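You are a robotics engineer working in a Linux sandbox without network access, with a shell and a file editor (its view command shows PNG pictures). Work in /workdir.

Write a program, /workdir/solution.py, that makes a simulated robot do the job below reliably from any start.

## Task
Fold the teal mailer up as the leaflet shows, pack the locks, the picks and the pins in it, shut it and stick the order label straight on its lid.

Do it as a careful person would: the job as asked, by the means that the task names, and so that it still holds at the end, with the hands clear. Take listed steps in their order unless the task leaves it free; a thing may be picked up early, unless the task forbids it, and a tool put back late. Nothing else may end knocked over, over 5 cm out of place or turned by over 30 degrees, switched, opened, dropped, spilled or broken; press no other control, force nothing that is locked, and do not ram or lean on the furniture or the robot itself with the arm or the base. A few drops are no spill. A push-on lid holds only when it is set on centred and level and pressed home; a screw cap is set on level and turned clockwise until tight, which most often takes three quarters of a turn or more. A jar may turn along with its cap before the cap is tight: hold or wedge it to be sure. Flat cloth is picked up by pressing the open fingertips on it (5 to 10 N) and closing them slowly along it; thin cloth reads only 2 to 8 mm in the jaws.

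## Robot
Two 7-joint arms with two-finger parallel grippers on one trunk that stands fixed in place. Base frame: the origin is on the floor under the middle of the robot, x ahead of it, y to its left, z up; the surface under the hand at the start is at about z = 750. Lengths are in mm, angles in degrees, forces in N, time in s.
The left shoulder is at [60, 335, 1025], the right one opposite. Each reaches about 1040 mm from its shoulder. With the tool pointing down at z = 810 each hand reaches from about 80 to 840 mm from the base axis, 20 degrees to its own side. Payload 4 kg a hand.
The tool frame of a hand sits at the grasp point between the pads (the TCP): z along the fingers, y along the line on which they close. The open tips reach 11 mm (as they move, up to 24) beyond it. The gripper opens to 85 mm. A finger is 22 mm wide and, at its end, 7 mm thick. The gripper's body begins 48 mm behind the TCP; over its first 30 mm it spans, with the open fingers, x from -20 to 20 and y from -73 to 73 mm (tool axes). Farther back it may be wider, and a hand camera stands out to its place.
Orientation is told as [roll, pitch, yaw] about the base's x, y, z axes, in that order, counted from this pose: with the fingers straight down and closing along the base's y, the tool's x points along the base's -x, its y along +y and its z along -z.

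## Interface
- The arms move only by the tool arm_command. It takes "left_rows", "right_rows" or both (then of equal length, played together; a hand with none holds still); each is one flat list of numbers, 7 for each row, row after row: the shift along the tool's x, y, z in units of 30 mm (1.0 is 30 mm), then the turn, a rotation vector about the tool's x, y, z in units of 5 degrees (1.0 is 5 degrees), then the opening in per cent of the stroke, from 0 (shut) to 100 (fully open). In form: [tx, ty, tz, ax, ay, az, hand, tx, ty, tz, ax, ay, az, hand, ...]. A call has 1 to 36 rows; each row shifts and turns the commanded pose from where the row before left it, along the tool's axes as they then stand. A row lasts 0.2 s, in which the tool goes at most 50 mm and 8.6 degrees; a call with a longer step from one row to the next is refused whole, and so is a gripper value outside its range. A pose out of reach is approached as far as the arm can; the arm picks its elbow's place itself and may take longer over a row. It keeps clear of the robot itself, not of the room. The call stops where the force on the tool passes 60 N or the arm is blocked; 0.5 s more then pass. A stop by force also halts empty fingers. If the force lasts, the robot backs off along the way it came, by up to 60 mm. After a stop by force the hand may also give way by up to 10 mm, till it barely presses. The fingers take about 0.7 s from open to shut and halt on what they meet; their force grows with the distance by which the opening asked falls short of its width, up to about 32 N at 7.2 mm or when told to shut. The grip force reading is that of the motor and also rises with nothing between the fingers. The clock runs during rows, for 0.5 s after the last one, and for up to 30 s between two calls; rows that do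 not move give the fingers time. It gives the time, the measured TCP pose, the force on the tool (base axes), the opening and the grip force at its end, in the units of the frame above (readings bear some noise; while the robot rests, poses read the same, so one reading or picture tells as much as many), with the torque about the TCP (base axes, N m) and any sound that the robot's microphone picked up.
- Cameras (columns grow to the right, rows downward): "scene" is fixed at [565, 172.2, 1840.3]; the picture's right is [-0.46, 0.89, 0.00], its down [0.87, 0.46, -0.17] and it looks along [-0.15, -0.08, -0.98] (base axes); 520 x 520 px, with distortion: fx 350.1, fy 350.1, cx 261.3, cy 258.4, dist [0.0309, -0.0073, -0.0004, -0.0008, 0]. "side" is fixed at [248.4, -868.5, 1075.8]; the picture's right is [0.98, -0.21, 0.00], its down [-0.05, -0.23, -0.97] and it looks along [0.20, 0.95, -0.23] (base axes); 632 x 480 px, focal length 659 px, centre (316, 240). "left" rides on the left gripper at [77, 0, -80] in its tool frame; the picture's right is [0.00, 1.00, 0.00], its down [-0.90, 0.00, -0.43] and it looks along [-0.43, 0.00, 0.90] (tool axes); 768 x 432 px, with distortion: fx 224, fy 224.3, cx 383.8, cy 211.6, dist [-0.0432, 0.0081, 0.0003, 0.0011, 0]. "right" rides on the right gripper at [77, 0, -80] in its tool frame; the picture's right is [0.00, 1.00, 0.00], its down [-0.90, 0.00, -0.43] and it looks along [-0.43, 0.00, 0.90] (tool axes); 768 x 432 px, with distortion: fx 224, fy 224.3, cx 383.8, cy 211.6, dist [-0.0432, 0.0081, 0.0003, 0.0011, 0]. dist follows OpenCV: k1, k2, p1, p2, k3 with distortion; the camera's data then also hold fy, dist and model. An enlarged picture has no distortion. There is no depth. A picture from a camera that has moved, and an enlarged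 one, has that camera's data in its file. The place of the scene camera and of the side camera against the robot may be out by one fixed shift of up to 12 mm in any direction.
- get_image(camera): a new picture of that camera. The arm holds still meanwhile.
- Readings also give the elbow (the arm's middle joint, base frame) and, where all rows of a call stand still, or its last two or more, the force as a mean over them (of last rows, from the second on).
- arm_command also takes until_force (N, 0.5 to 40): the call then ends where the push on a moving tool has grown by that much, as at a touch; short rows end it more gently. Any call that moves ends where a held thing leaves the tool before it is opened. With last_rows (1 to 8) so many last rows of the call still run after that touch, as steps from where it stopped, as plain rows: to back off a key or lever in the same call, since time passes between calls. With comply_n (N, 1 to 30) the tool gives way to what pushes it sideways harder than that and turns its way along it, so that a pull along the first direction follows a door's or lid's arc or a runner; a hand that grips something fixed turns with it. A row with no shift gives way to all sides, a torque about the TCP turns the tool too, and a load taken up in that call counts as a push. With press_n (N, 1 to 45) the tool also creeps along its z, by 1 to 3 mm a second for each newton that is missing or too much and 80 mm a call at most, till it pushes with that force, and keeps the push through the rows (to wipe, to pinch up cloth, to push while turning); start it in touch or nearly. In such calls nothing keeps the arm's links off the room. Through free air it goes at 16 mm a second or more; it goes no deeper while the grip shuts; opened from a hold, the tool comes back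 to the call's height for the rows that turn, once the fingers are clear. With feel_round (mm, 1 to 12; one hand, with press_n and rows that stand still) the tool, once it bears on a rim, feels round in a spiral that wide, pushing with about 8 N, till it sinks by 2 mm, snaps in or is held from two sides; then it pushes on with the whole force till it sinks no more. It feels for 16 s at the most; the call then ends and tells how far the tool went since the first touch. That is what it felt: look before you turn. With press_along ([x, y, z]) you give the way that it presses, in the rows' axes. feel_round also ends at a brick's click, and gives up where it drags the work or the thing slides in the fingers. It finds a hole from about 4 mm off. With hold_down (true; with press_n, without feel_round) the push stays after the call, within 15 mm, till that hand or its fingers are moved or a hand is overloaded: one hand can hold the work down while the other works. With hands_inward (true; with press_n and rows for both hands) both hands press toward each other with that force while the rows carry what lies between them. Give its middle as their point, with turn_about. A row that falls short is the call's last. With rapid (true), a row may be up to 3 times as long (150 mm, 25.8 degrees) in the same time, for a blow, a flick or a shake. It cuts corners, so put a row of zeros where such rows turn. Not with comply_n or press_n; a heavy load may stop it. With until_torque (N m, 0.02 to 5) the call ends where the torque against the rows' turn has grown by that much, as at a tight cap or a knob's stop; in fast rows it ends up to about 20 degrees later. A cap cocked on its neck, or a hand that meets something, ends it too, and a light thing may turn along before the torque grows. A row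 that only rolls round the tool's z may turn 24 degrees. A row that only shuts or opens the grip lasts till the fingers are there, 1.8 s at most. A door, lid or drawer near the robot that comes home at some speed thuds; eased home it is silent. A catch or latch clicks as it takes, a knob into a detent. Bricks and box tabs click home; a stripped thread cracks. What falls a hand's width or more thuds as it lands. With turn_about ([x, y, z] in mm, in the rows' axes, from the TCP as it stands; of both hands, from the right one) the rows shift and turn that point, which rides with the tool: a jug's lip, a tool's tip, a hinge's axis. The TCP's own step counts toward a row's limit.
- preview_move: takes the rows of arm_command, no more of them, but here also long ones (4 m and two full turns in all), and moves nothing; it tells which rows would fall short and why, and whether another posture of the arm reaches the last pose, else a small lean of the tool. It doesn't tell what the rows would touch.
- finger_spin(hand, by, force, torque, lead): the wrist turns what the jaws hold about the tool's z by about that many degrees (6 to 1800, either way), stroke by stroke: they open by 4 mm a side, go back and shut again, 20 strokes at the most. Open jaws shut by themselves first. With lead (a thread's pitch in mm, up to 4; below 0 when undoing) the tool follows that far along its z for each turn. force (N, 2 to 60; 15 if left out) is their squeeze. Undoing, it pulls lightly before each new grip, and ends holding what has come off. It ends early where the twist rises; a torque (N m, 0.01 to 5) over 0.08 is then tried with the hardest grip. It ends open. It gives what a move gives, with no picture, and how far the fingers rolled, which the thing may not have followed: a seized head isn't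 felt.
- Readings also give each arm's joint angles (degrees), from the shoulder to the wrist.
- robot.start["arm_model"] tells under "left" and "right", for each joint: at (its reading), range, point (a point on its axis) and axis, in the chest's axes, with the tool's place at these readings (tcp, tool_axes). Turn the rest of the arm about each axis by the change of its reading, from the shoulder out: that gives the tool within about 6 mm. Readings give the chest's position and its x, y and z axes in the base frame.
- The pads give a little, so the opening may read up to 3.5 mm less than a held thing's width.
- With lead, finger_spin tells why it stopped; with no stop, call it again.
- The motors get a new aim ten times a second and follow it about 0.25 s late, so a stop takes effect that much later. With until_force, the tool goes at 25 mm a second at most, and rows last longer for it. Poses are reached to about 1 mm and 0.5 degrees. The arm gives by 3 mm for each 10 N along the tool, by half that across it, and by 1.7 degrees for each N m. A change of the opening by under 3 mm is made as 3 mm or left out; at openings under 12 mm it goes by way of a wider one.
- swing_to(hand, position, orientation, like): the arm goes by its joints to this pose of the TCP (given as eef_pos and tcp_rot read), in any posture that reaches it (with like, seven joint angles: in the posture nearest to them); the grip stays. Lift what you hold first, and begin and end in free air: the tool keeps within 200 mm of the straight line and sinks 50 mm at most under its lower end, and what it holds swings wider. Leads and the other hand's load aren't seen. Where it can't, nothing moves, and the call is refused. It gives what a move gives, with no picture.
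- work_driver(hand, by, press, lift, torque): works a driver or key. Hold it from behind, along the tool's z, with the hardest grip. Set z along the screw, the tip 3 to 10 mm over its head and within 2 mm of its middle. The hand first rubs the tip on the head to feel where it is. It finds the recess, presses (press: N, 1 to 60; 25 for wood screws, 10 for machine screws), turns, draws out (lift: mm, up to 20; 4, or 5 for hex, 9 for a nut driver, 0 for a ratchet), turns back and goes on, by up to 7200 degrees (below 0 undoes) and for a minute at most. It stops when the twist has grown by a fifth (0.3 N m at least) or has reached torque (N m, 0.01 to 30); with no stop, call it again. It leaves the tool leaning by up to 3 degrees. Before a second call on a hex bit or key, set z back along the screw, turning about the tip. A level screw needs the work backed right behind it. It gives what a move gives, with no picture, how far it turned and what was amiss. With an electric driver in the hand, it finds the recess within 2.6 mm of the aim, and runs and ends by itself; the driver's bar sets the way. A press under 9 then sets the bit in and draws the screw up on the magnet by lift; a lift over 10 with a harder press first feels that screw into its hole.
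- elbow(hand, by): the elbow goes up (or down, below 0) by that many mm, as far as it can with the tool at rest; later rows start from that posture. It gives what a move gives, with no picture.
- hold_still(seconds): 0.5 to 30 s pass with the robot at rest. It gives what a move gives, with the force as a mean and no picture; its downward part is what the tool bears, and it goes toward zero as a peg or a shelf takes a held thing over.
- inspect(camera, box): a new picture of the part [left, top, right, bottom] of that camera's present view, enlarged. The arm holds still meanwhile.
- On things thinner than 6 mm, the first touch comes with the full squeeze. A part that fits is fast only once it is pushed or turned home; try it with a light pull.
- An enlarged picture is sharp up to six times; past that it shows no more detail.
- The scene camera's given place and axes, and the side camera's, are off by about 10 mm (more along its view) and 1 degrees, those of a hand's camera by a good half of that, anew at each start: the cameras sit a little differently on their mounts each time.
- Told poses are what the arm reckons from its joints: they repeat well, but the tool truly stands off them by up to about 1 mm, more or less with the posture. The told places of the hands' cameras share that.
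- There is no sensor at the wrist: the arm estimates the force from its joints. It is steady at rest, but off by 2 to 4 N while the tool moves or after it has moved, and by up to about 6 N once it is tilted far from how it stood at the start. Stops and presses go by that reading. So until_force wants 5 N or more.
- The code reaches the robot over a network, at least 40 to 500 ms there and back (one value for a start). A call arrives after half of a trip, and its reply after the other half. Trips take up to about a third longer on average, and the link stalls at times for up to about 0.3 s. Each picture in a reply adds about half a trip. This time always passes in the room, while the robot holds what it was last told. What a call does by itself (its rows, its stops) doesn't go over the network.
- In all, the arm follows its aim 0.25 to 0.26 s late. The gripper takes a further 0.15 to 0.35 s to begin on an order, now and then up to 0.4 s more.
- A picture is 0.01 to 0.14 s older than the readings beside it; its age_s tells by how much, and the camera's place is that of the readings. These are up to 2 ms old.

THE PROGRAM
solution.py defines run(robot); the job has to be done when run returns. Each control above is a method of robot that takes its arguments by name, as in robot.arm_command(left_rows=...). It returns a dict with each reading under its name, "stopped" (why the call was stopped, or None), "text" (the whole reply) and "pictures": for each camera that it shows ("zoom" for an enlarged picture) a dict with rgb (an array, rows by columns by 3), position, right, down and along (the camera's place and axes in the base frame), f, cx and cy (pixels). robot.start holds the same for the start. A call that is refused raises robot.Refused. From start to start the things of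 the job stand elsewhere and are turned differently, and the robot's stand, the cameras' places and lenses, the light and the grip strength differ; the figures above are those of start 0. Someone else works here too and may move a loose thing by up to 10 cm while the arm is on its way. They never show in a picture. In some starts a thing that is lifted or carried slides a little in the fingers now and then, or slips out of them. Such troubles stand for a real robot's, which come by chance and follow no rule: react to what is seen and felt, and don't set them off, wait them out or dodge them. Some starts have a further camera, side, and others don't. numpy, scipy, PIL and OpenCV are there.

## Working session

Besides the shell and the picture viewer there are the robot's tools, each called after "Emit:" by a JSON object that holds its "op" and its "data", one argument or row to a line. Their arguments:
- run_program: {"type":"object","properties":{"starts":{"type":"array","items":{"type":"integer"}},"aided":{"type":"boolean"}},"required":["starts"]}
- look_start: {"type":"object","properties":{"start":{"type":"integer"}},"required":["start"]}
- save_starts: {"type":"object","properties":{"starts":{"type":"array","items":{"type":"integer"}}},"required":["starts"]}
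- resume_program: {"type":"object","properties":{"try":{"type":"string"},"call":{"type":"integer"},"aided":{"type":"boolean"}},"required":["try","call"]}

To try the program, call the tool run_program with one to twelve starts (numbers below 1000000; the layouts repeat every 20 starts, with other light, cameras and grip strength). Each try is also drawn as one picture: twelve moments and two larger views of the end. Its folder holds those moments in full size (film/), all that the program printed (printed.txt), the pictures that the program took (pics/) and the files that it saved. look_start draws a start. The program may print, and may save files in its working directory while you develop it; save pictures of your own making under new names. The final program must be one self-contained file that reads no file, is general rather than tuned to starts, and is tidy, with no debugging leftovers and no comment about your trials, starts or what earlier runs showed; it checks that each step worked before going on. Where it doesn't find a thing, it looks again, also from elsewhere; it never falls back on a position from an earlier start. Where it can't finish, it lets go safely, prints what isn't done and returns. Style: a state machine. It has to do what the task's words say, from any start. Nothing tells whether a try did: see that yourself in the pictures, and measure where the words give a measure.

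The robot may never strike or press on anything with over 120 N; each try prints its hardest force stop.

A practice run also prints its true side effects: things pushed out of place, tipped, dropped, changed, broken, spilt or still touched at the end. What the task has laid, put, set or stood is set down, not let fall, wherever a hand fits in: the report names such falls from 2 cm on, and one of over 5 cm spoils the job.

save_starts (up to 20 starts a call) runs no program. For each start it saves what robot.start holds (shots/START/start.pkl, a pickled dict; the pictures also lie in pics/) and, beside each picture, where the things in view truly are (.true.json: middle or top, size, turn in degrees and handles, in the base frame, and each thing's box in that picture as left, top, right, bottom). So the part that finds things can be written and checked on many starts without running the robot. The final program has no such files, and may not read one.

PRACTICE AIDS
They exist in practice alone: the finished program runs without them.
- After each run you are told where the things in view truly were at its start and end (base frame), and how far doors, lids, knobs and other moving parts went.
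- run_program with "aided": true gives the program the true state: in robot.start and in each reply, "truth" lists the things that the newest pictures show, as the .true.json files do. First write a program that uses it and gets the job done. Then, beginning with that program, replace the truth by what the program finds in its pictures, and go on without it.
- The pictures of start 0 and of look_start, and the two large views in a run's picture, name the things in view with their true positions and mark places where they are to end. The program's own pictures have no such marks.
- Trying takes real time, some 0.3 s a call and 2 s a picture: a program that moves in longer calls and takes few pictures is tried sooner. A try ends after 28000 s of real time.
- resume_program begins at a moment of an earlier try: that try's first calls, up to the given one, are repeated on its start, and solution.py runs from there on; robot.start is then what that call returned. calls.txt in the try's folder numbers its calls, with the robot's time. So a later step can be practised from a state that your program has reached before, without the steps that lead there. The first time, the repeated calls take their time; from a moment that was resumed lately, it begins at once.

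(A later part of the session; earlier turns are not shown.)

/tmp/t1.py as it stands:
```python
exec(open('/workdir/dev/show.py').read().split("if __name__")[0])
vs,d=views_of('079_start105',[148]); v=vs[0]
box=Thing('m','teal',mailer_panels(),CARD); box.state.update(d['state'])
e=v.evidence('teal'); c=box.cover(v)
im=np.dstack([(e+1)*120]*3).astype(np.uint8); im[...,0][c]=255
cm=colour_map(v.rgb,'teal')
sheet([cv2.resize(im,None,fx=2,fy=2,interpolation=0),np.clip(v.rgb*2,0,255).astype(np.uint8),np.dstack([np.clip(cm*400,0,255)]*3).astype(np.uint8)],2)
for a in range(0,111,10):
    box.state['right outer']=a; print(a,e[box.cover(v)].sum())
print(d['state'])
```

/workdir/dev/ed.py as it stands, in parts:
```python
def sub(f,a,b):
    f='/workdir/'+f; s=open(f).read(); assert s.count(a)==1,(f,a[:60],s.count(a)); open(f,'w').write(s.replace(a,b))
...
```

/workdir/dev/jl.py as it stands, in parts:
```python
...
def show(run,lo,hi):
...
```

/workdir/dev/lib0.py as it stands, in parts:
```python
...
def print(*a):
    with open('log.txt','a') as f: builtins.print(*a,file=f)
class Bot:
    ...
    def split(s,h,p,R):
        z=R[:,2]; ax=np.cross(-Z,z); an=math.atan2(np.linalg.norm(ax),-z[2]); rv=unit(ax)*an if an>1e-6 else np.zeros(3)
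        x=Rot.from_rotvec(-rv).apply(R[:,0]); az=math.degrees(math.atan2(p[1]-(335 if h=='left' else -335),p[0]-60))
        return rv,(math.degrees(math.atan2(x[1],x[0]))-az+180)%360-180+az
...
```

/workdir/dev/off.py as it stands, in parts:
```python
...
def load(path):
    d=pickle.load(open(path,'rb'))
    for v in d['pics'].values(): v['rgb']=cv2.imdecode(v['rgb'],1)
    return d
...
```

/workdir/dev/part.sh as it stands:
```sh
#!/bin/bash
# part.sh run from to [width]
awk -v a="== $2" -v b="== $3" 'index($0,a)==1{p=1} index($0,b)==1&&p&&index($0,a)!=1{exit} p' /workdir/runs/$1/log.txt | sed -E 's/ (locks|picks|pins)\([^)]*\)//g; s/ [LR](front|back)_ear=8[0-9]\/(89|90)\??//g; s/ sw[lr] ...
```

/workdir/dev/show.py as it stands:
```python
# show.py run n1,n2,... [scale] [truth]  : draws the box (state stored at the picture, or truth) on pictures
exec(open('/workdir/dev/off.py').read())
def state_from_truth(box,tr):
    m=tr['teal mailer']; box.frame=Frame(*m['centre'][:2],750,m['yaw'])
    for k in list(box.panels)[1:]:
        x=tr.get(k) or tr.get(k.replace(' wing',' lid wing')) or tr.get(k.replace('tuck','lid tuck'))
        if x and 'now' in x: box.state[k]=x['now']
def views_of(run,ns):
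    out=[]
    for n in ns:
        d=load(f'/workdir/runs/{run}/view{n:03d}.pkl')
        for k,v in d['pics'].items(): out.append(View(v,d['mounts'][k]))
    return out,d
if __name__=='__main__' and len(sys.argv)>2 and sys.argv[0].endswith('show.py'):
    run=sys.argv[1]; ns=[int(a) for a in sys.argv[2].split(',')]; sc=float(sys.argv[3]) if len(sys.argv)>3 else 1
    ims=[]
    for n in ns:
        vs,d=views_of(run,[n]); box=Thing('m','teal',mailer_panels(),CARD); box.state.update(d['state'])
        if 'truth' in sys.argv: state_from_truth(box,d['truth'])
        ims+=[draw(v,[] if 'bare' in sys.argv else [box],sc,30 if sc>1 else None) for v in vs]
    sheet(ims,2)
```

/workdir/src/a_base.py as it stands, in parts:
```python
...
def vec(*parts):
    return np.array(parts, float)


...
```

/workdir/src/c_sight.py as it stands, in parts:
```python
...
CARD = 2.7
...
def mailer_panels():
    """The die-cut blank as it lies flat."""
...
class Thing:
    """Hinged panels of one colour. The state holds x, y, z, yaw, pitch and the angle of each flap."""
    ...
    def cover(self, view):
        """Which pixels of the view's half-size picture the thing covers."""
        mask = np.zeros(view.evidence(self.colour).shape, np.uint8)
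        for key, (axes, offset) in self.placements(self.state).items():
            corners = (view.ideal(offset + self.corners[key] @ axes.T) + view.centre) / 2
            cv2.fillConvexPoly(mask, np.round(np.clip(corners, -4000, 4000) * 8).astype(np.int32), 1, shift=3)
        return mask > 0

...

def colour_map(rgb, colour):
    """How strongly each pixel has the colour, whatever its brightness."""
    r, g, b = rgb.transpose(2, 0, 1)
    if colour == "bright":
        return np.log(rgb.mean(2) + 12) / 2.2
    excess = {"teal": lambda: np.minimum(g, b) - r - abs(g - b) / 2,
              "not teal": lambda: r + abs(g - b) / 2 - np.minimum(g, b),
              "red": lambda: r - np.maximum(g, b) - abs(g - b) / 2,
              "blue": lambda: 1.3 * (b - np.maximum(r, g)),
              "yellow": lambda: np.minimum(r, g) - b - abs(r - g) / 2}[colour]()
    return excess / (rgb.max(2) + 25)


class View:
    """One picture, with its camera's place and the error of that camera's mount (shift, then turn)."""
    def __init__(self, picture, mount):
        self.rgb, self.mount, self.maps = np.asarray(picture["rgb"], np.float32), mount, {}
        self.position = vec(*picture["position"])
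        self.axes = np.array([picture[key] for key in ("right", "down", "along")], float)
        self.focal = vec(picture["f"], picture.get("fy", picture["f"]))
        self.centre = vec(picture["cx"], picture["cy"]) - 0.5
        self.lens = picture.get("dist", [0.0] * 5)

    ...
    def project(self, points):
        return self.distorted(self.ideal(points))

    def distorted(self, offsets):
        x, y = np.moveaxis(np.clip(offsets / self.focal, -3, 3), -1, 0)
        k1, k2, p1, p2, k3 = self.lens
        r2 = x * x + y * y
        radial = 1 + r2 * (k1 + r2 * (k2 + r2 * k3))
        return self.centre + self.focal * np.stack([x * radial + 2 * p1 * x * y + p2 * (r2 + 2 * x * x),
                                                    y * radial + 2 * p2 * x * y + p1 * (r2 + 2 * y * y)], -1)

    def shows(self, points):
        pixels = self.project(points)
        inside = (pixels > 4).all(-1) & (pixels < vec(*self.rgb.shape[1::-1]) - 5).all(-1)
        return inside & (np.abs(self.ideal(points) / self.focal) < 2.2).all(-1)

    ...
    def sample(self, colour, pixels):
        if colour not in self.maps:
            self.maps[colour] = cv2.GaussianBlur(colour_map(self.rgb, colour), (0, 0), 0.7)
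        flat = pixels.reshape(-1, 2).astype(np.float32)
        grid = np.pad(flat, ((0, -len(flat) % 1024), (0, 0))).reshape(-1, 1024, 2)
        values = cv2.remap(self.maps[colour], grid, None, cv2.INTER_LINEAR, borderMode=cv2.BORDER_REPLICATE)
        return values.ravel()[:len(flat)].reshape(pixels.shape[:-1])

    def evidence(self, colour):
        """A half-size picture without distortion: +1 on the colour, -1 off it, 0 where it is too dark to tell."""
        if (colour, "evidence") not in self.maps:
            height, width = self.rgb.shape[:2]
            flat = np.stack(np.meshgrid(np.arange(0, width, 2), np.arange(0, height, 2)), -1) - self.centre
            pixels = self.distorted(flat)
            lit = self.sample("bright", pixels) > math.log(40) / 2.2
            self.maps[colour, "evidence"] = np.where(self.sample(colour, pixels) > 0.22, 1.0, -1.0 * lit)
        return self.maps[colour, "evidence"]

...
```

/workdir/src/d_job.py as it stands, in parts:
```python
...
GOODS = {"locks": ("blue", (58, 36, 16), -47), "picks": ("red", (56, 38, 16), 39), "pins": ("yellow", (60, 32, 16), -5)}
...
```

View /tmp/a.png

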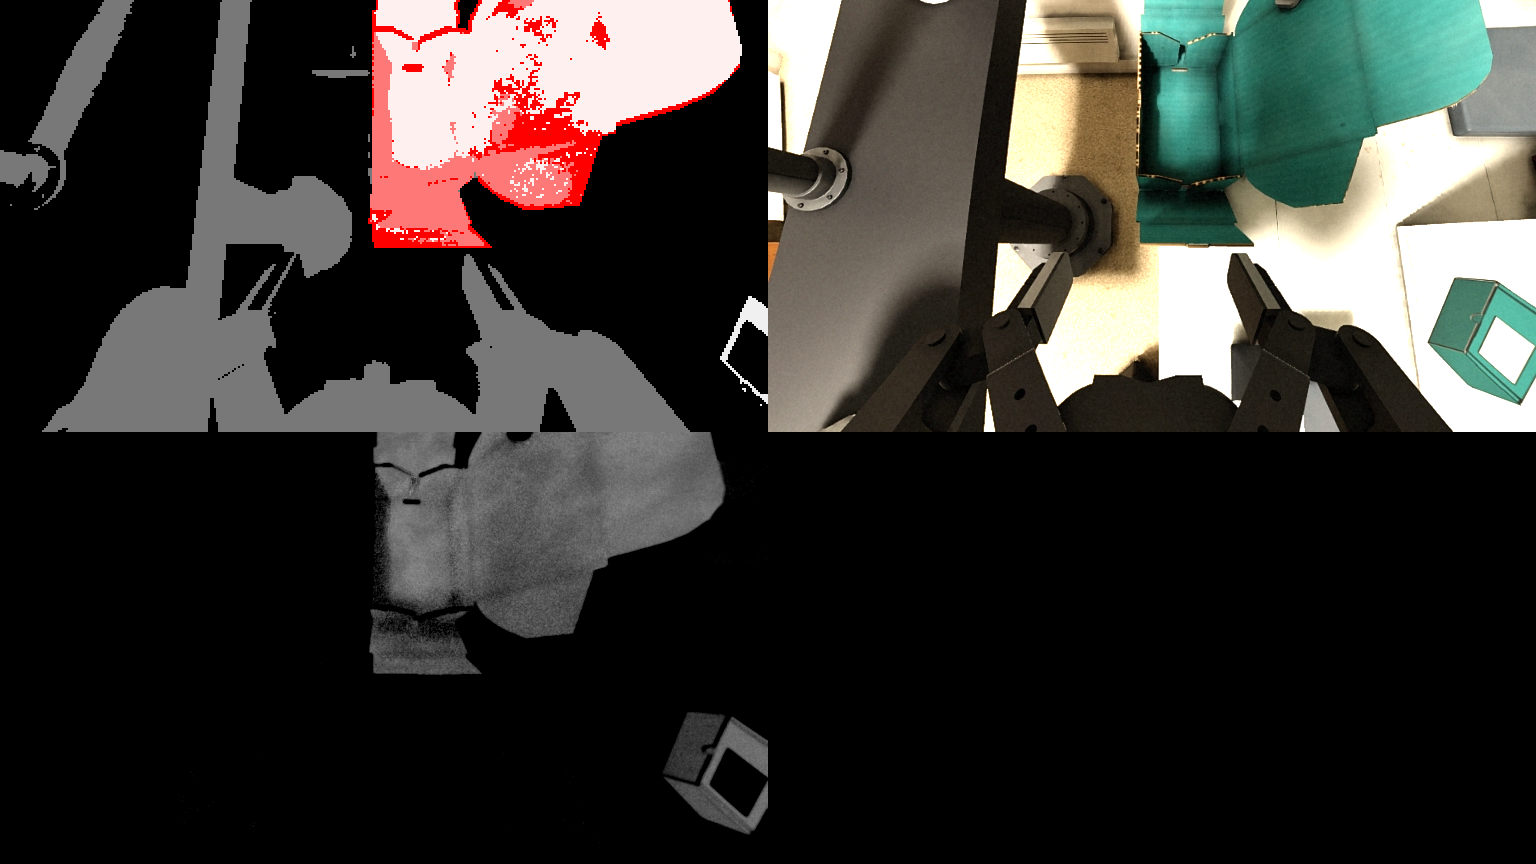

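```bash
cd /workdir; ls shots | wc -l; ls runs | wc -l; cat > /tmp/t2.py <<'E'
exec(open('/workdir/dev/show.py').read().split("if __name__")[0])
import os,re
done=set()
for run in sorted(glob.glob('/workdir/runs/*'),reverse=True):
    st=run.split('_')[-1]
    fs=sorted(glob.glob(run+'/view*.pkl'))
    if st in done or len(fs)<12: continue
    done.add(st); out={}
    for f in fs[::2]:
        d=load(f)
        if not d['state'] or 'teal mailer' not in d['truth'] or not d['mounts'] or d['where']!='observe': continue
        box=Thing('m','teal',mailer_panels(),CARD); box.state.update(d['state']); state_from_truth(box,d['truth'])
        for k,p in d['pics'].items():
            if k=='scene': continue
            v=View(p,d['mounts'][k]); c=box.cover(v).astype(np.uint8)
            h,w=v.rgb.shape[:2]; px=v.distorted(np.stack(np.meshgrid(np.arange(0,w,2),np.arange(0,h,2)),-1)-v.centre)
            t=v.sample('teal',px); b=np.exp(v.sample('bright',px)*2.2)-12
            i=cv2.erode(c,np.ones((5,5),np.uint8))>0; o=(cv2.dilate(c,np.ones((41,41),np.uint8))>0)&~(cv2.dilate(c,np.ones((9,9),np.uint8))>0)
            a=out.setdefault(k,[[],[],[]]); a[0].append(t[i]); a[1].append(t[o]); a[2].append(b[i])
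    for k,a in out.items():
        i,o,b=map(np.concatenate,a)
        print(st,k[0],'in',np.round(np.percentile(i,[5,15,50,90]),2).tolist(),'out',np.round(np.percentile(o,[5,50,90,97]),2).tolist(),'br',np.round(np.percentile(b,[5,15,50])).tolist())
E
python3 /tmp/t2.py 2>&1 | sed -E 's/([0-9]\.[0-9]{2})[0-9]+/\1/g'; python3 - <<'E'
import pickle
L=pickle.load(open('/workdir/dev/layouts.pkl','rb'))
print([(k,[int(x) for x in v['order label']['centre'][:2]]) for k,v in L.items() if 'order label' in v])
E
```

```text
20
99
start18 r in [-0.05, 0.32, 0.41, 0.45] out [-0.12, -0.02, 0.03, 0.04] br [10.0, 24.0, 47.0]
start18 l in [-0.14, 0.07, 0.39, 0.43] out [-0.14, -0.07, 0.02, 0.38] br [4.0, 13.0, 49.0]
start108 r in [-0.16, 0.21, 0.32, 0.38] out [-0.27, -0.15, -0.08, 0.05] br [14.0, 26.0, 49.0]
start108 l in [-0.25, 0.06, 0.34, 0.38] out [-0.26, -0.13, 0.03, 0.35] br [7.0, 19.0, 80.0]
start107 r in [0.08, 0.2, 0.28, 0.33] out [-0.3, -0.2, -0.06, 0.03] br [14.0, 29.0, 46.0]
start107 l in [0.04, 0.18, 0.29, 0.34] out [-0.53, -0.15, 0.0, 0.01] br [9.0, 18.0, 49.0]
start106 r in [-0.13, 0.19, 0.27, 0.33] out [-0.41, -0.21, -0.13, 0.01] br [12.0, 26.0, 41.0]
start106 l in [-0.26, 0.07, 0.28, 0.34] out [-0.37, -0.22, 0.01, 0.31] br [6.0, 18.0, 44.0]
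start105 r in [0.13, 0.2, 0.26, 0.3] out [-0.53, -0.23, -0.13, -0.0] br [19.0, 32.0, 55.0]
start105 l in [-0.04, 0.19, 0.29, 0.33] out [-0.5, -0.26, 0.3, 0.32] br [10.0, 22.0, 75.0]
start103 r in [0.19, 0.37, 0.42, 0.46] out [-0.12, -0.0, 0.06, 0.08] br [19.0, 32.0, 44.0]
start103 l in [0.06, 0.3, 0.38, 0.44] out [-0.2, -0.08, 0.04, 0.4] br [11.0, 28.0, 54.0]
start101 r in [-0.18, 0.19, 0.33, 0.4] out [-0.24, -0.14, -0.02, 0.05] br [8.0, 23.0, 45.0]
start101 l in [-0.19, 0.13, 0.36, 0.42] out [-0.22, -0.13, 0.06, 0.39] br [6.0, 19.0, 53.0]
start100 r in [-0.03, 0.31, 0.4, 0.45] out [-0.17, -0.06, 0.05, 0.06] br [18.0, 29.0, 56.0]
start100 l in [-0.34, -0.01, 0.22, 0.28] out [-0.34, -0.23, -0.08, 0.25] br [4.0, 14.0, 54.0]
start2 r in [0.11, 0.19, 0.25, 0.29] out [-0.32, -0.23, -0.12, -0.07] br [16.0, 34.0, 52.0]
start2 l in [-0.12, 0.14, 0.26, 0.3] out [-0.31, -0.2, -0.03, 0.28] br [8.0, 19.0, 54.0]
start17 r in [0.12, 0.23, 0.32, 0.37] out [-0.25, -0.12, -0.01, 0.05] br [8.0, 16.0, 31.0]
start17 l in [0.07, 0.22, 0.33, 0.37] out [-0.3, -0.16, 0.04, 0.33] br [7.0, 16.0, 49.0]
start13 r in [0.14, 0.25, 0.33, 0.4] out [-0.42, -0.13, -0.03, 0.06] br [10.0, 17.0, 29.0]
start13 l in [0.05, 0.19, 0.28, 0.34] out [-0.47, -0.26, -0.12, 0.29] br [6.0, 19.0, 39.0]
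start9 r in [0.18, 0.31, 0.39, 0.45] out [-0.33, -0.11, -0.07, 0.03] br [23.0, 31.0, 54.0]
start9 l in [-0.04, 0.17, 0.34, 0.38] out [-0.28, -0.16, 0.01, 0.35] br [6.0, 16.0, 67.0]
start4 r in [0.2, 0.29, 0.35, 0.4] out [-0.47, -0.17, -0.08, -0.01] br [28.0, 36.0, 55.0]
start4 l in [-0.03, 0.21, 0.32, 0.37] out [-0.44, -0.22, 0.0, 0.35] br [8.0, 20.0, 51.0]
start15 r in [0.1, 0.19, 0.25, 0.3] out [-0.53, -0.23, -0.13, -0.01] br [19.0, 32.0, 49.0]
start15 l in [-0.01, 0.14, 0.23, 0.3] out [-0.5, -0.32, -0.16, 0.24] br [7.0, 21.0, 52.0]
start16 l in [-0.04, 0.24, 0.32, 0.41] out [-0.33, -0.19, -0.1, 0.02] br [12.0, 35.0, 59.0]
start16 r in [-0.77, -0.08, 0.31, 0.45] out [-0.32, -0.14, -0.06, -0.05] br [3.0, 15.0, 44.0]
start0 r in [0.16, 0.25, 0.3, 0.35] out [-0.26, -0.16, 0.03, 0.04] br [16.0, 32.0, 50.0]
start0 l in [0.04, 0.22, 0.33, 0.38] out [-0.25, -0.11, 0.33, 0.37] br [8.0, 18.0, 45.0]
[(0, [396, -253]), (1, [390, -450]), (2, [341, -412]), (3, [440, -350]), (4, [478, -306]), (5, [490, -258]), (6, [414, -401]), (7, [353, -414]), (8, [383, -260]), (9, [371, -253]), (10, [446, -309]), (11, [508, -357]), (12, [541, -304]), (13, [540, -350]), (14, [439, -307]), (15, [544, -310]), (16, [442, -449]), (17, [341, -410]), (18, [403, -459]), (19, [414, -251])]
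```

```bash
cd /workdir; cat > /tmp/t3.py <<'E'
exec(open('/workdir/dev/show.py').read().split("if __name__")[0])
done=set(); data={}
for run in sorted(glob.glob('/workdir/runs/*'),reverse=True):
    st=run.split('_')[-1]
    fs=sorted(glob.glob(run+'/view*.pkl'))
    if st in done or len(fs)<12: continue
    done.add(st); out={}
    for f in fs[::2]:
        d=load(f)
        if not d['state'] or 'teal mailer' not in d['truth'] or not d['mounts'] or d['where']!='observe': continue
        box=Thing('m','teal',mailer_panels(),CARD); box.state.update(d['state']); state_from_truth(box,d['truth'])
        for k,p in d['pics'].items():
            if k=='scene': continue
            v=View(p,d['mounts'][k]); c=box.cover(v).astype(np.uint8)
            h,w=v.rgb.shape[:2]; px=v.distorted(np.stack(np.meshgrid(np.arange(0,w,2),np.arange(0,h,2)),-1)-v.centre).astype(np.float32)
            rgb=cv2.remap(v.rgb,px,None,cv2.INTER_LINEAR)
            i=cv2.erode(c,np.ones((5,5),np.uint8))>0
            palm=v.rgb[390:,320:450].reshape(-1,3).mean(0)
            hand=v.rgb[330:].reshape(-1,3); hand=hand[(hand.mean(1)<45)&(hand.mean(1)>8)].mean(0)
            allp=v.rgb.reshape(-1,3); allp=allp[(allp.mean(1)>30)&(allp.max(1)<250)]; gw=np.median(allp/allp[:,1:2].clip(1),0)
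            t=rgb[i]; t=t[t.mean(1)>40]; t=np.median(t/t[:,1:2].clip(1),0)
            out.setdefault(k,[]).append(np.r_[palm[1],palm[[0,2]]/palm[1],hand[[0,2]]/hand[1],gw[[0,2]],t[[0,2]]])
    for k,a in out.items():
        a=np.array(a); m=a.mean(0); s=a.std(0)
        print(f'{st:9s}{k[0]} palm {m[0]:.0f} {m[1]:.2f} {m[2]:.2f} ±{s[1]:.2f} hand {m[3]:.2f} {m[4]:.2f} ±{s[3]:.2f} gw {m[5]:.2f} {m[6]:.2f} ±{s[5]:.2f} teal {m[7]:.2f} {m[8]:.2f} | /hand {m[7]/m[3]:.2f} {m[8]/m[4]:.2f} /gw {m[7]/m[5]:.2f} {m[8]/m[6]:.2f}')
E
python3 /tmp/t3.py
```

```text
start18  r palm 78 0.97 1.01 ±0.00 hand 0.95 0.96 ±0.02 gw 0.98 1.00 ±0.00 teal 0.42 1.03 | /hand 0.44 1.07 /gw 0.43 1.03
start18  l palm 39 1.01 1.03 ±0.00 hand 1.03 1.01 ±0.00 gw 1.00 1.01 ±0.00 teal 0.46 1.02 | /hand 0.44 1.01 /gw 0.45 1.02
start108 r palm 65 1.00 0.91 ±0.00 hand 1.02 0.80 ±0.01 gw 1.00 0.90 ±0.00 teal 0.43 0.93 | /hand 0.43 1.16 /gw 0.43 1.03
start108 l palm 125 1.04 0.90 ±0.01 hand 1.06 0.87 ±0.01 gw 1.03 0.92 ±0.00 teal 0.49 0.95 | /hand 0.46 1.08 /gw 0.48 1.03
start107 r palm 14 1.15 0.74 ±0.01 hand 1.12 0.77 ±0.00 gw 1.05 0.88 ±0.00 teal 0.45 0.90 | /hand 0.40 1.17 /gw 0.43 1.03
start107 l palm 50 1.09 0.91 ±0.00 hand 1.13 0.89 ±0.00 gw 1.08 0.91 ±0.00 teal 0.52 0.95 | /hand 0.47 1.06 /gw 0.49 1.04
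start106 r palm 36 1.09 0.85 ±0.01 hand 1.14 0.79 ±0.01 gw 1.07 0.89 ±0.00 teal 0.48 0.90 | /hand 0.42 1.14 /gw 0.45 1.02
start106 l palm 47 1.08 0.90 ±0.00 hand 1.12 0.86 ±0.01 gw 1.07 0.89 ±0.00 teal 0.47 0.91 | /hand 0.42 1.05 /gw 0.44 1.02
start105 r palm 15 1.16 0.73 ±0.01 hand 1.15 0.75 ±0.00 gw 1.06 0.88 ±0.00 teal 0.47 0.88 | /hand 0.41 1.18 /gw 0.44 1.01
start105 l palm 30 1.09 0.82 ±0.01 hand 1.12 0.82 ±0.00 gw 1.07 0.90 ±0.00 teal 0.52 0.93 | /hand 0.46 1.13 /gw 0.48 1.03
start103 r palm 94 0.93 1.00 ±0.00 hand 0.91 0.93 ±0.00 gw 0.93 0.98 ±0.00 teal 0.38 1.00 | /hand 0.41 1.07 /gw 0.40 1.01
start103 l palm 80 0.99 0.94 ±0.00 hand 1.03 0.93 ±0.00 gw 1.00 0.96 ±0.00 teal 0.43 0.97 | /hand 0.42 1.04 /gw 0.43 1.01
start101 r palm 19 1.04 0.89 ±0.01 hand 1.05 0.83 ±0.01 gw 1.02 0.92 ±0.00 teal 0.43 0.94 | /hand 0.41 1.14 /gw 0.42 1.03
start101 l palm 76 0.97 1.00 ±0.03 hand 1.01 0.91 ±0.00 gw 1.00 0.92 ±0.00 teal 0.44 0.94 | /hand 0.44 1.04 /gw 0.44 1.02
start100 r palm 58 0.97 0.96 ±0.00 hand 0.98 0.88 ±0.01 gw 0.97 0.96 ±0.00 teal 0.42 0.98 | /hand 0.43 1.12 /gw 0.43 1.02
start100 l palm 129 1.13 0.87 ±0.01 hand 1.21 0.81 ±0.03 gw 1.12 0.88 ±0.00 teal 0.53 0.90 | /hand 0.44 1.11 /gw 0.47 1.02
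start2   r palm 164 1.04 0.92 ±0.00 hand 1.17 0.76 ±0.01 gw 1.08 0.86 ±0.01 teal 0.44 0.87 | /hand 0.38 1.14 /gw 0.41 1.01
start2   l palm 75 1.12 0.87 ±0.04 hand 1.16 0.81 ±0.02 gw 1.07 0.88 ±0.00 teal 0.48 0.90 | /hand 0.41 1.11 /gw 0.44 1.02
start17  r palm 5 1.06 0.77 ±0.01 hand 0.93 0.86 ±0.03 gw 1.00 0.90 ±0.00 teal 0.43 0.94 | /hand 0.46 1.09 /gw 0.43 1.04
start17  l palm 122 1.00 0.95 ±0.00 hand 1.09 0.87 ±0.01 gw 1.02 0.92 ±0.00 teal 0.46 0.94 | /hand 0.42 1.08 /gw 0.45 1.03
start13  r palm 56 1.01 0.93 ±0.00 hand 0.83 0.88 ±0.05 gw 1.00 0.92 ±0.00 teal 0.40 0.95 | /hand 0.49 1.09 /gw 0.40 1.04
start13  l palm 33 1.07 0.83 ±0.01 hand 1.10 0.83 ±0.01 gw 1.06 0.88 ±0.00 teal 0.44 0.91 | /hand 0.40 1.09 /gw 0.42 1.03
start9   r palm 89 1.01 0.95 ±0.00 hand 1.04 0.87 ±0.01 gw 1.01 0.94 ±0.00 teal 0.41 0.97 | /hand 0.39 1.12 /gw 0.40 1.04
start9   l palm 56 1.12 0.88 ±0.05 hand 1.11 0.89 ±0.02 gw 1.05 0.92 ±0.00 teal 0.47 0.95 | /hand 0.43 1.07 /gw 0.45 1.03
start4   r palm 77 1.06 0.94 ±0.01 hand 1.14 0.87 ±0.01 gw 1.07 0.94 ±0.01 teal 0.43 0.96 | /hand 0.38 1.10 /gw 0.41 1.02
start4   l palm 74 1.08 0.90 ±0.00 hand 1.14 0.87 ±0.01 gw 1.06 0.92 ±0.00 teal 0.47 0.94 | /hand 0.41 1.08 /gw 0.44 1.02
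start15  r palm 14 1.17 0.71 ±0.01 hand 1.16 0.74 ±0.01 gw 1.07 0.87 ±0.00 teal 0.45 0.87 | /hand 0.39 1.18 /gw 0.42 1.01
start15  l palm 72 1.11 0.84 ±0.01 hand 1.17 0.79 ±0.01 gw 1.11 0.85 ±0.00 teal 0.46 0.88 | /hand 0.40 1.11 /gw 0.42 1.03
start16  l palm 55 1.02 0.90 ±0.00 hand 1.06 0.85 ±0.00 gw 1.03 0.89 ±0.00 teal 0.39 0.91 | /hand 0.37 1.07 /gw 0.38 1.03
start16  r palm 22 1.02 0.86 ±0.00 hand 1.03 0.83 ±0.00 gw 1.00 0.92 ±0.00 teal 0.40 0.93 | /hand 0.39 1.13 /gw 0.40 1.01
start0   r palm 186 1.02 0.95 ±0.00 hand 1.08 0.83 ±0.00 gw 1.04 0.91 ±0.00 teal 0.44 0.91 | /hand 0.40 1.09 /gw 0.42 1.00
start0   l palm 32 1.04 0.90 ±0.01 hand 1.06 0.88 ±0.00 gw 1.02 0.92 ±0.00 teal 0.47 0.95 | /hand 0.44 1.08 /gw 0.46 1.03
```

```bash
cd /workdir; cat dev/ed.py; cp -r src /tmp/src_079; cat > /tmp/e.py <<'E'
exec(open('/workdir/dev/ed.py').read())
f='c_sight.py'
sub(f,'''def colour_map(rgb, colour):''','''def balanced(rgb):
    """The picture without its colour cast, judged by the pixels that are nearly grey."""
    rgb = np.asarray(rgb, np.float32)
    pixels = rgb[::3, ::3].reshape(-1, 3)
    grey = pixels[(pixels.min(1) > 30) & (pixels.max(1) < np.minimum(1.5 * pixels.min(1), 250))]
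    return rgb / np.median(grey / grey[:, 1:2], 0) if len(grey) > 100 else rgb


def colour_map(rgb, colour):''')
sub(f,'np.asarray(picture["rgb"], np.float32), mount, {}','balanced(picture["rgb"]), mount, {}')
sub(f,'self.sample(colour, pixels) > 0.22','self.sample(colour, pixels) > 0.16')
E
python3 /tmp/e.py; python3 /tmp/t2.py 2>&1 | sed -E 's/([0-9]\.[0-9]{2})[0-9]+/\1/g' | awk 'NR%3==0'; python3 /tmp/t1.py | head -12 | tr '\n' ' '
```

```text
def sub(f,a,b):
    f='/workdir/'+f; s=open(f).read(); assert s.count(a)==1,(f,a[:60],s.count(a)); open(f,'w').write(s.replace(a,b))
def between(f,a,b,new):
    f='/workdir/'+f; s=open(f).read(); assert s.count(a)==1,(f,a[:60],s.count(a)); i=s.index(a); j=s.index(b,i) if b else len(s); open(f,'w').write(s[:i]+new+s[j:])
start108 r in [-0.16, 0.21, 0.32, 0.38] out [-0.27, -0.15, -0.08, 0.05] br [14.0, 26.0, 49.0]
start107 l in [0.04, 0.18, 0.29, 0.34] out [-0.53, -0.15, 0.0, 0.01] br [9.0, 18.0, 49.0]
start105 r in [0.13, 0.2, 0.26, 0.3] out [-0.53, -0.23, -0.13, -0.0] br [19.0, 32.0, 55.0]
start103 l in [0.06, 0.3, 0.38, 0.44] out [-0.2, -0.08, 0.04, 0.4] br [11.0, 28.0, 54.0]
start100 r in [-0.03, 0.31, 0.4, 0.45] out [-0.17, -0.06, 0.05, 0.06] br [18.0, 29.0, 56.0]
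start2 l in [-0.12, 0.14, 0.26, 0.3] out [-0.31, -0.2, -0.03, 0.28] br [8.0, 19.0, 54.0]
start13 r in [0.14, 0.25, 0.33, 0.4] out [-0.42, -0.13, -0.03, 0.06] br [10.0, 17.0, 29.0]
start9 l in [-0.04, 0.17, 0.34, 0.38] out [-0.28, -0.16, 0.01, 0.35] br [6.0, 16.0, 67.0]
start15 r in [0.1, 0.19, 0.25, 0.3] out [-0.53, -0.23, -0.13, -0.01] br [19.0, 32.0, 49.0]
start16 r in [-0.77, -0.08, 0.31, 0.45] out [-0.32, -0.14, -0.06, -0.05] br [3.0, 15.0, 44.0]
0 6657.0 10 6693.0 20 6845.0 30 7064.0 40 7422.0 50 7765.0 60 7833.0 70 7799.0 80 7850.0 90 7870.0 100 7889.0 110 7884.0 Traceback (most recent call last):
  File "/tmp/e.py", line 3, in <module>
    sub(f,'''def colour_map(rgb, colour):''','''def balanced(rgb):
    ~~~^^^^^^^^^^^^^^^^^^^^^^^^^^^^^^^^^^^^^^^^^^^^^^^^^^^^^^^^^^^
        """The picture without its colour cast, judged by the pixels that are nearly grey."""
        ^^^^^^^^^^^^^^^^^^^^^^^^^^^^^^^^^^^^^^^^^^^^^^^^^^^^^^^^^^^^^^^^^^^^^^^^^^^^^^^^^^^^^
    ...<5 lines>...
    
    
    def colour_map(rgb, colour):''')
    ^^^^^^^^^^^^^^^^^^^^^^^^^^^^^^^^
  File "<string>", line 2, in sub
FileNotFoundError: [Errno 2] No such file or directory: '/workdir/c_sight.py'
```

```bash
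cd /workdir; sed -i "s#f='c_sight.py'#f='src/c_sight.py'#" /tmp/e.py; python3 /tmp/e.py; python3 /tmp/t2.py 2>&1 | sed -E 's/([0-9]\.[0-9]{2})[0-9]+/\1/g' | awk 'NR%3==0'; python3 /tmp/t1.py | head -12 | tr '\n' ' '
cat > /tmp/t4.py <<'E'
exec(open('/workdir/dev/show.py').read().split("if __name__")[0])
# colour levels of the goods, with and without balancing
done=set()
for run in sorted(glob.glob('/workdir/runs/*'),reverse=True):
    st=run.split('_')[-1]
    if st in done: continue
    out={}
    for f in sorted(glob.glob(run+'/view*.pkl')):
        d=pickle.load(open(f,'rb'))
        if d['where'] not in('spot','take') or 'locks' not in d['truth']: continue
        d=load(f); p=d['pics']['left']; v=View(p,d['mounts']['left']); raw=np.asarray(p['rgb'],np.float32)
        for n,(c,_,_) in GOODS.items():
            x=d['truth'][n]
            if x['centre'][2]<765: continue
            pts=vec(*x['centre'])+[(a,b,8) for a in range(-12,13,3) for b in range(-12,13,3)]
            if not v.shows(pts).all(): continue
            px=np.round(v.project(pts)).astype(int)
            out.setdefault(n,[]).append([np.percentile(colour_map(im,c)[px[:,1],px[:,0]],60) for im in (raw,v.rgb)])
    if out: done.add(st); print(st,{n:[f'{x:.2f}' for x in np.median(a,0)] for n,a in out.items()})
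E
echo; python3 /tmp/t4.py
```

```text
start108 r in [-0.08, 0.28, 0.39, 0.44] out [-0.18, -0.04, 0.01, 0.04] br [15.0, 27.0, 51.0]
start107 l in [0.08, 0.26, 0.37, 0.42] out [-0.47, -0.01, 0.02, 0.03] br [9.0, 19.0, 50.0]
start105 r in [0.22, 0.32, 0.39, 0.44] out [-0.44, -0.06, 0.02, 0.04] br [19.0, 33.0, 57.0]
start103 l in [0.07, 0.33, 0.4, 0.46] out [-0.16, -0.03, 0.03, 0.39] br [11.0, 28.0, 55.0]
start100 r in [-0.03, 0.34, 0.4, 0.45] out [-0.14, -0.02, 0.02, 0.03] br [18.0, 30.0, 57.0]
start2 l in [-0.02, 0.21, 0.38, 0.44] out [-0.17, -0.03, 0.03, 0.39] br [8.0, 20.0, 56.0]
start13 r in [0.17, 0.31, 0.38, 0.43] out [-0.38, -0.03, 0.01, 0.03] br [10.0, 18.0, 30.0]
start9 l in [-0.03, 0.22, 0.39, 0.43] out [-0.18, -0.04, 0.03, 0.39] br [6.0, 16.0, 69.0]
start15 r in [0.17, 0.31, 0.39, 0.44] out [-0.43, -0.04, 0.01, 0.03] br [20.0, 33.0, 51.0]
start16 r in [-0.75, -0.09, 0.37, 0.48] out [-0.26, -0.06, 0.01, 0.01] br [4.0, 15.0, 45.0]
0 13157.0 10 13213.0 20 13384.0 30 13625.0 40 14011.0 50 13869.0 60 13410.0 70 13230.0 80 13264.0 90 13284.0 100 13303.0 110 13298.0 
start18 {'locks': ['0.57', '0.58'], 'picks': ['0.58', '0.58'], 'pins': ['0.47', '0.48']}
start108 {'locks': ['0.50', '0.56'], 'picks': ['0.53', '0.53'], 'pins': ['0.47', '0.48']}
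start106 {'locks': ['0.50', '0.57'], 'picks': ['0.55', '0.54'], 'pins': ['0.47', '0.50']}
start103 {'locks': ['0.51', '0.55'], 'picks': ['0.56', '0.56'], 'pins': ['0.45', '0.44']}
start101 {'locks': ['0.46', '0.53'], 'picks': ['0.51', '0.52'], 'pins': ['0.49', '0.47']}
start100 {'locks': ['0.48', '0.56'], 'picks': ['0.57', '0.54'], 'pins': ['0.43', '0.49']}
start2 {'locks': ['0.49', '0.56'], 'picks': ['0.47', '0.47'], 'pins': ['0.46', '0.47']}
start9 {'locks': ['0.53', '0.60'], 'picks': ['0.48', '0.47'], 'pins': ['0.46', '0.48']}
start4 {'locks': ['0.56', '0.61'], 'picks': ['0.53', '0.52'], 'pins': ['0.46', '0.48']}
start15 {'locks': ['0.40', '0.50'], 'picks': ['0.59', '0.58'], 'pins': ['0.45', '0.49']}
start16 {'pins': ['0.45', '0.43']}
```

```bash
cd /workdir; dev/part.sh 079_start100 "roll the right side" "make room" 260 | head -60; for r in 079_start18 079_start101 079_start103 079_start106 079_start108; do echo $r; grep -h 'iron_side' runs/$r/log.txt | grep 'F(' | sed -E 's/ [LR](front|back)_ear=[0-9]+//g' | cut -c1-140; done
```

```text
== roll the right side #146 t=353 try 0 real=867
#147 iron_side r[191 -11 53] | 
#148 iron_side r[97 -10 67] | Rback_ear=89 Rinner=28 Router=85
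#149 iron_side r[84 -11 56] F(-3 1 30) | Rinner=18 Router=88 Rtop=98
#151 iron_side r[150 -10 119] | Rinner=24 Router=48 Rtop=56
#152 roll_side r[196 -10 110] | 
#153 roll_side r[186 -10 59] | Rback_ear=84
#154 roll_side r[82 -9 15] op17.2/8N | Rback_ear=89 Rinner=93 Router=89 Rtop=77
#155 lock_side r[86 -9 15] op9.2/10N | Rinner=109 Rtop=71
#156 lock_side r[86 -10 3] F(-1 2 12) op9.7/11N | Rinner=99 Rtop=81 !heard: click
#157 lock_side r[86 -10 3] | 
#158 lock_side r[86 -10 63] | 
#159 lock_side r[86 -11 57] F(1 -3 37) | Rinner=85 Rtop=94
#160 lock_side r[86 -10 88] | 
#161 let_go l[-145 112 87] | lid=-31
#162 observe l[-165 -38 150] r[166 -40 147] | 
#163 observe r[164 -43 150] | 
  SEEN mailer 0.75 1.1s err(0.2,-0.7;-0.2) Ltop=17/2 Linner=14/26 Rinner=90/85
== roll the left side #165 t=396 try 0 real=972
#166 pinch r[85 -13 89] | 
#167 pinch r[86 -12 28] | 
#168 pinch r[85 -12 28] F(1 -2 8) op9.7 | 
#169 observe l[-166 -37 150] | 
  SEEN mailer 0.65 0.6s err(-0.0,0.4;-0.2) Ltop=18/2 Linner=15/26
#171 iron_side l[-190 -13 55] | 
#172 iron_side l[-96 -12 69] | Lback_ear=89 Lfront_ear=89 Linner=32 Louter=84
#173 iron_side l[-83 -13 59] F(0 -0 5) | Linner=25 Ltop=79 box(2,-1,2;0) !stopped in row 16 (left hand): the force on the tool passed its limit at 60 N (the readings are from after the stop); the commanded pose is now the measured one
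SETBACK stopped in row 16 (left hand): the force on the tool passed its limit at 60 N (the readings are from after the stop); the commanded pose is now the measured one
#174 free_hands wait | Linner=28 Louter=81
#175 free_hands l[-78 -12 127] | 
#176 let_go r[86 -10 88] | Ltop=47 box(0,0,1;0)
#177 observe l[-167 -36 147] r[163 -43 150] | Lfront_ear=85 Louter=48
#178 observe l[-166 -37 150] | 
  SEEN mailer 0.67 1.2s err(0.3,-0.2;-0.6) Ltop=60/47 Linner=20/30 Rwing=-8/-1 Rinner=93/86
== roll the left side #180 t=430 try 1 real=1042
#181 pinch r[85 -12 89] | 
#182 pinch r[85 -12 28] | 
#183 pinch r[85 -12 28] F(1 -2 10) op9.7 | 
#184 observe l[-166 -36 150] | 
  SEEN mailer 0.68 0.6s err(-0.1,1.4;-0.4) Ltop=58/47 Linner=19/29 Rwing=-9/-1 Rinner=93/87
#186 iron_side l[-190 -13 55] | box(0,-1,2;0)
#187 iron_side l[-97 -12 69] | Louter=66 Ltop=51
#188 iron_side l[-85 -13 57] F(3 -3 30) | Linner=40 Ltop=75
#190 iron_side l[-150 -12 120] | Linner=30 Ltop=47
#191 roll_side l[-196 -12 112] | 
#193 roll_side l[-186 -12 62] | Louter=48
#194 roll_side l[-83 -11 15] | Lfront_ear=89 Linner=99 Louter=89 Ltop=73
#195 lock_side l[-86 -11 15] op9.2/7N | Linner=109
#196 lock_side l[-86 -12 4] F(2 1 10) op9.2/8N | Linner=100 Ltop=81 !heard: click
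#197 lock_side l[-87 -11 5] | 
#198 lock_side l[-86 -11 65] | 
#199 lock_side l[-86 -12 57] F(-0 -3 33) | Linner=85 Ltop=94
#200 lock_side l[-86 -11 89] | 
#201 let_go r[85 -10 89] | 
#202 observe l[-166 -35 149] r[163 -44 151] | 
  SEEN mailer 0.65 1.1s err(0.4,-2.4;-0.5) Linner=93/85 Rwing=-6/-1 Rinner=93/87
079_start18
#150 iron_side r[85 -12 57] F(-1 1 28) swr=26 | Rinner=17 Rtop=93
#174 iron_side l[-83 -13 56] F(3 -1 31) swl=-23 | Linner=25 Ltop=98
079_start101
#154 iron_side r[85 -10 57] F(1 2 32) | Rinner=9 Rtop=95 box(-1,-1,1;-1)
#177 iron_side l[-96 -12 66] F(-5 1 -2) | Linner=34 Louter=85
#178 iron_side l[-83 -12 56] F(1 1 31) swl=-17 | Linner=26 Louter=88 Ltop=98 box(2,-2,1;0)
079_start103
#142 iron_side r[84 -12 56] F(-3 1 30) | Rinner=19 Rtop=94
#167 iron_side l[-84 -12 56] F(3 3 29) swl=-24 | Linner=20 Louter=88 Ltop=98
079_start106
#173 iron_side r[84 -11 56] F(-4 -2 29) | Rtop=98 box(2,-3,1;0)
#197 iron_side l[-85 -12 57] F(3 -0 27) swl=-28 | Linner=26 Louter=88 Ltop=98
079_start108
#155 iron_side r[86 -11 58] F(2 -1 33) | Rinner=13 Router=86 Rtop=89 box(0,-2,1;0) front=88
#178 iron_side l[-86 -12 57] F(0 1 28) | Linner=17 Ltop=92
```

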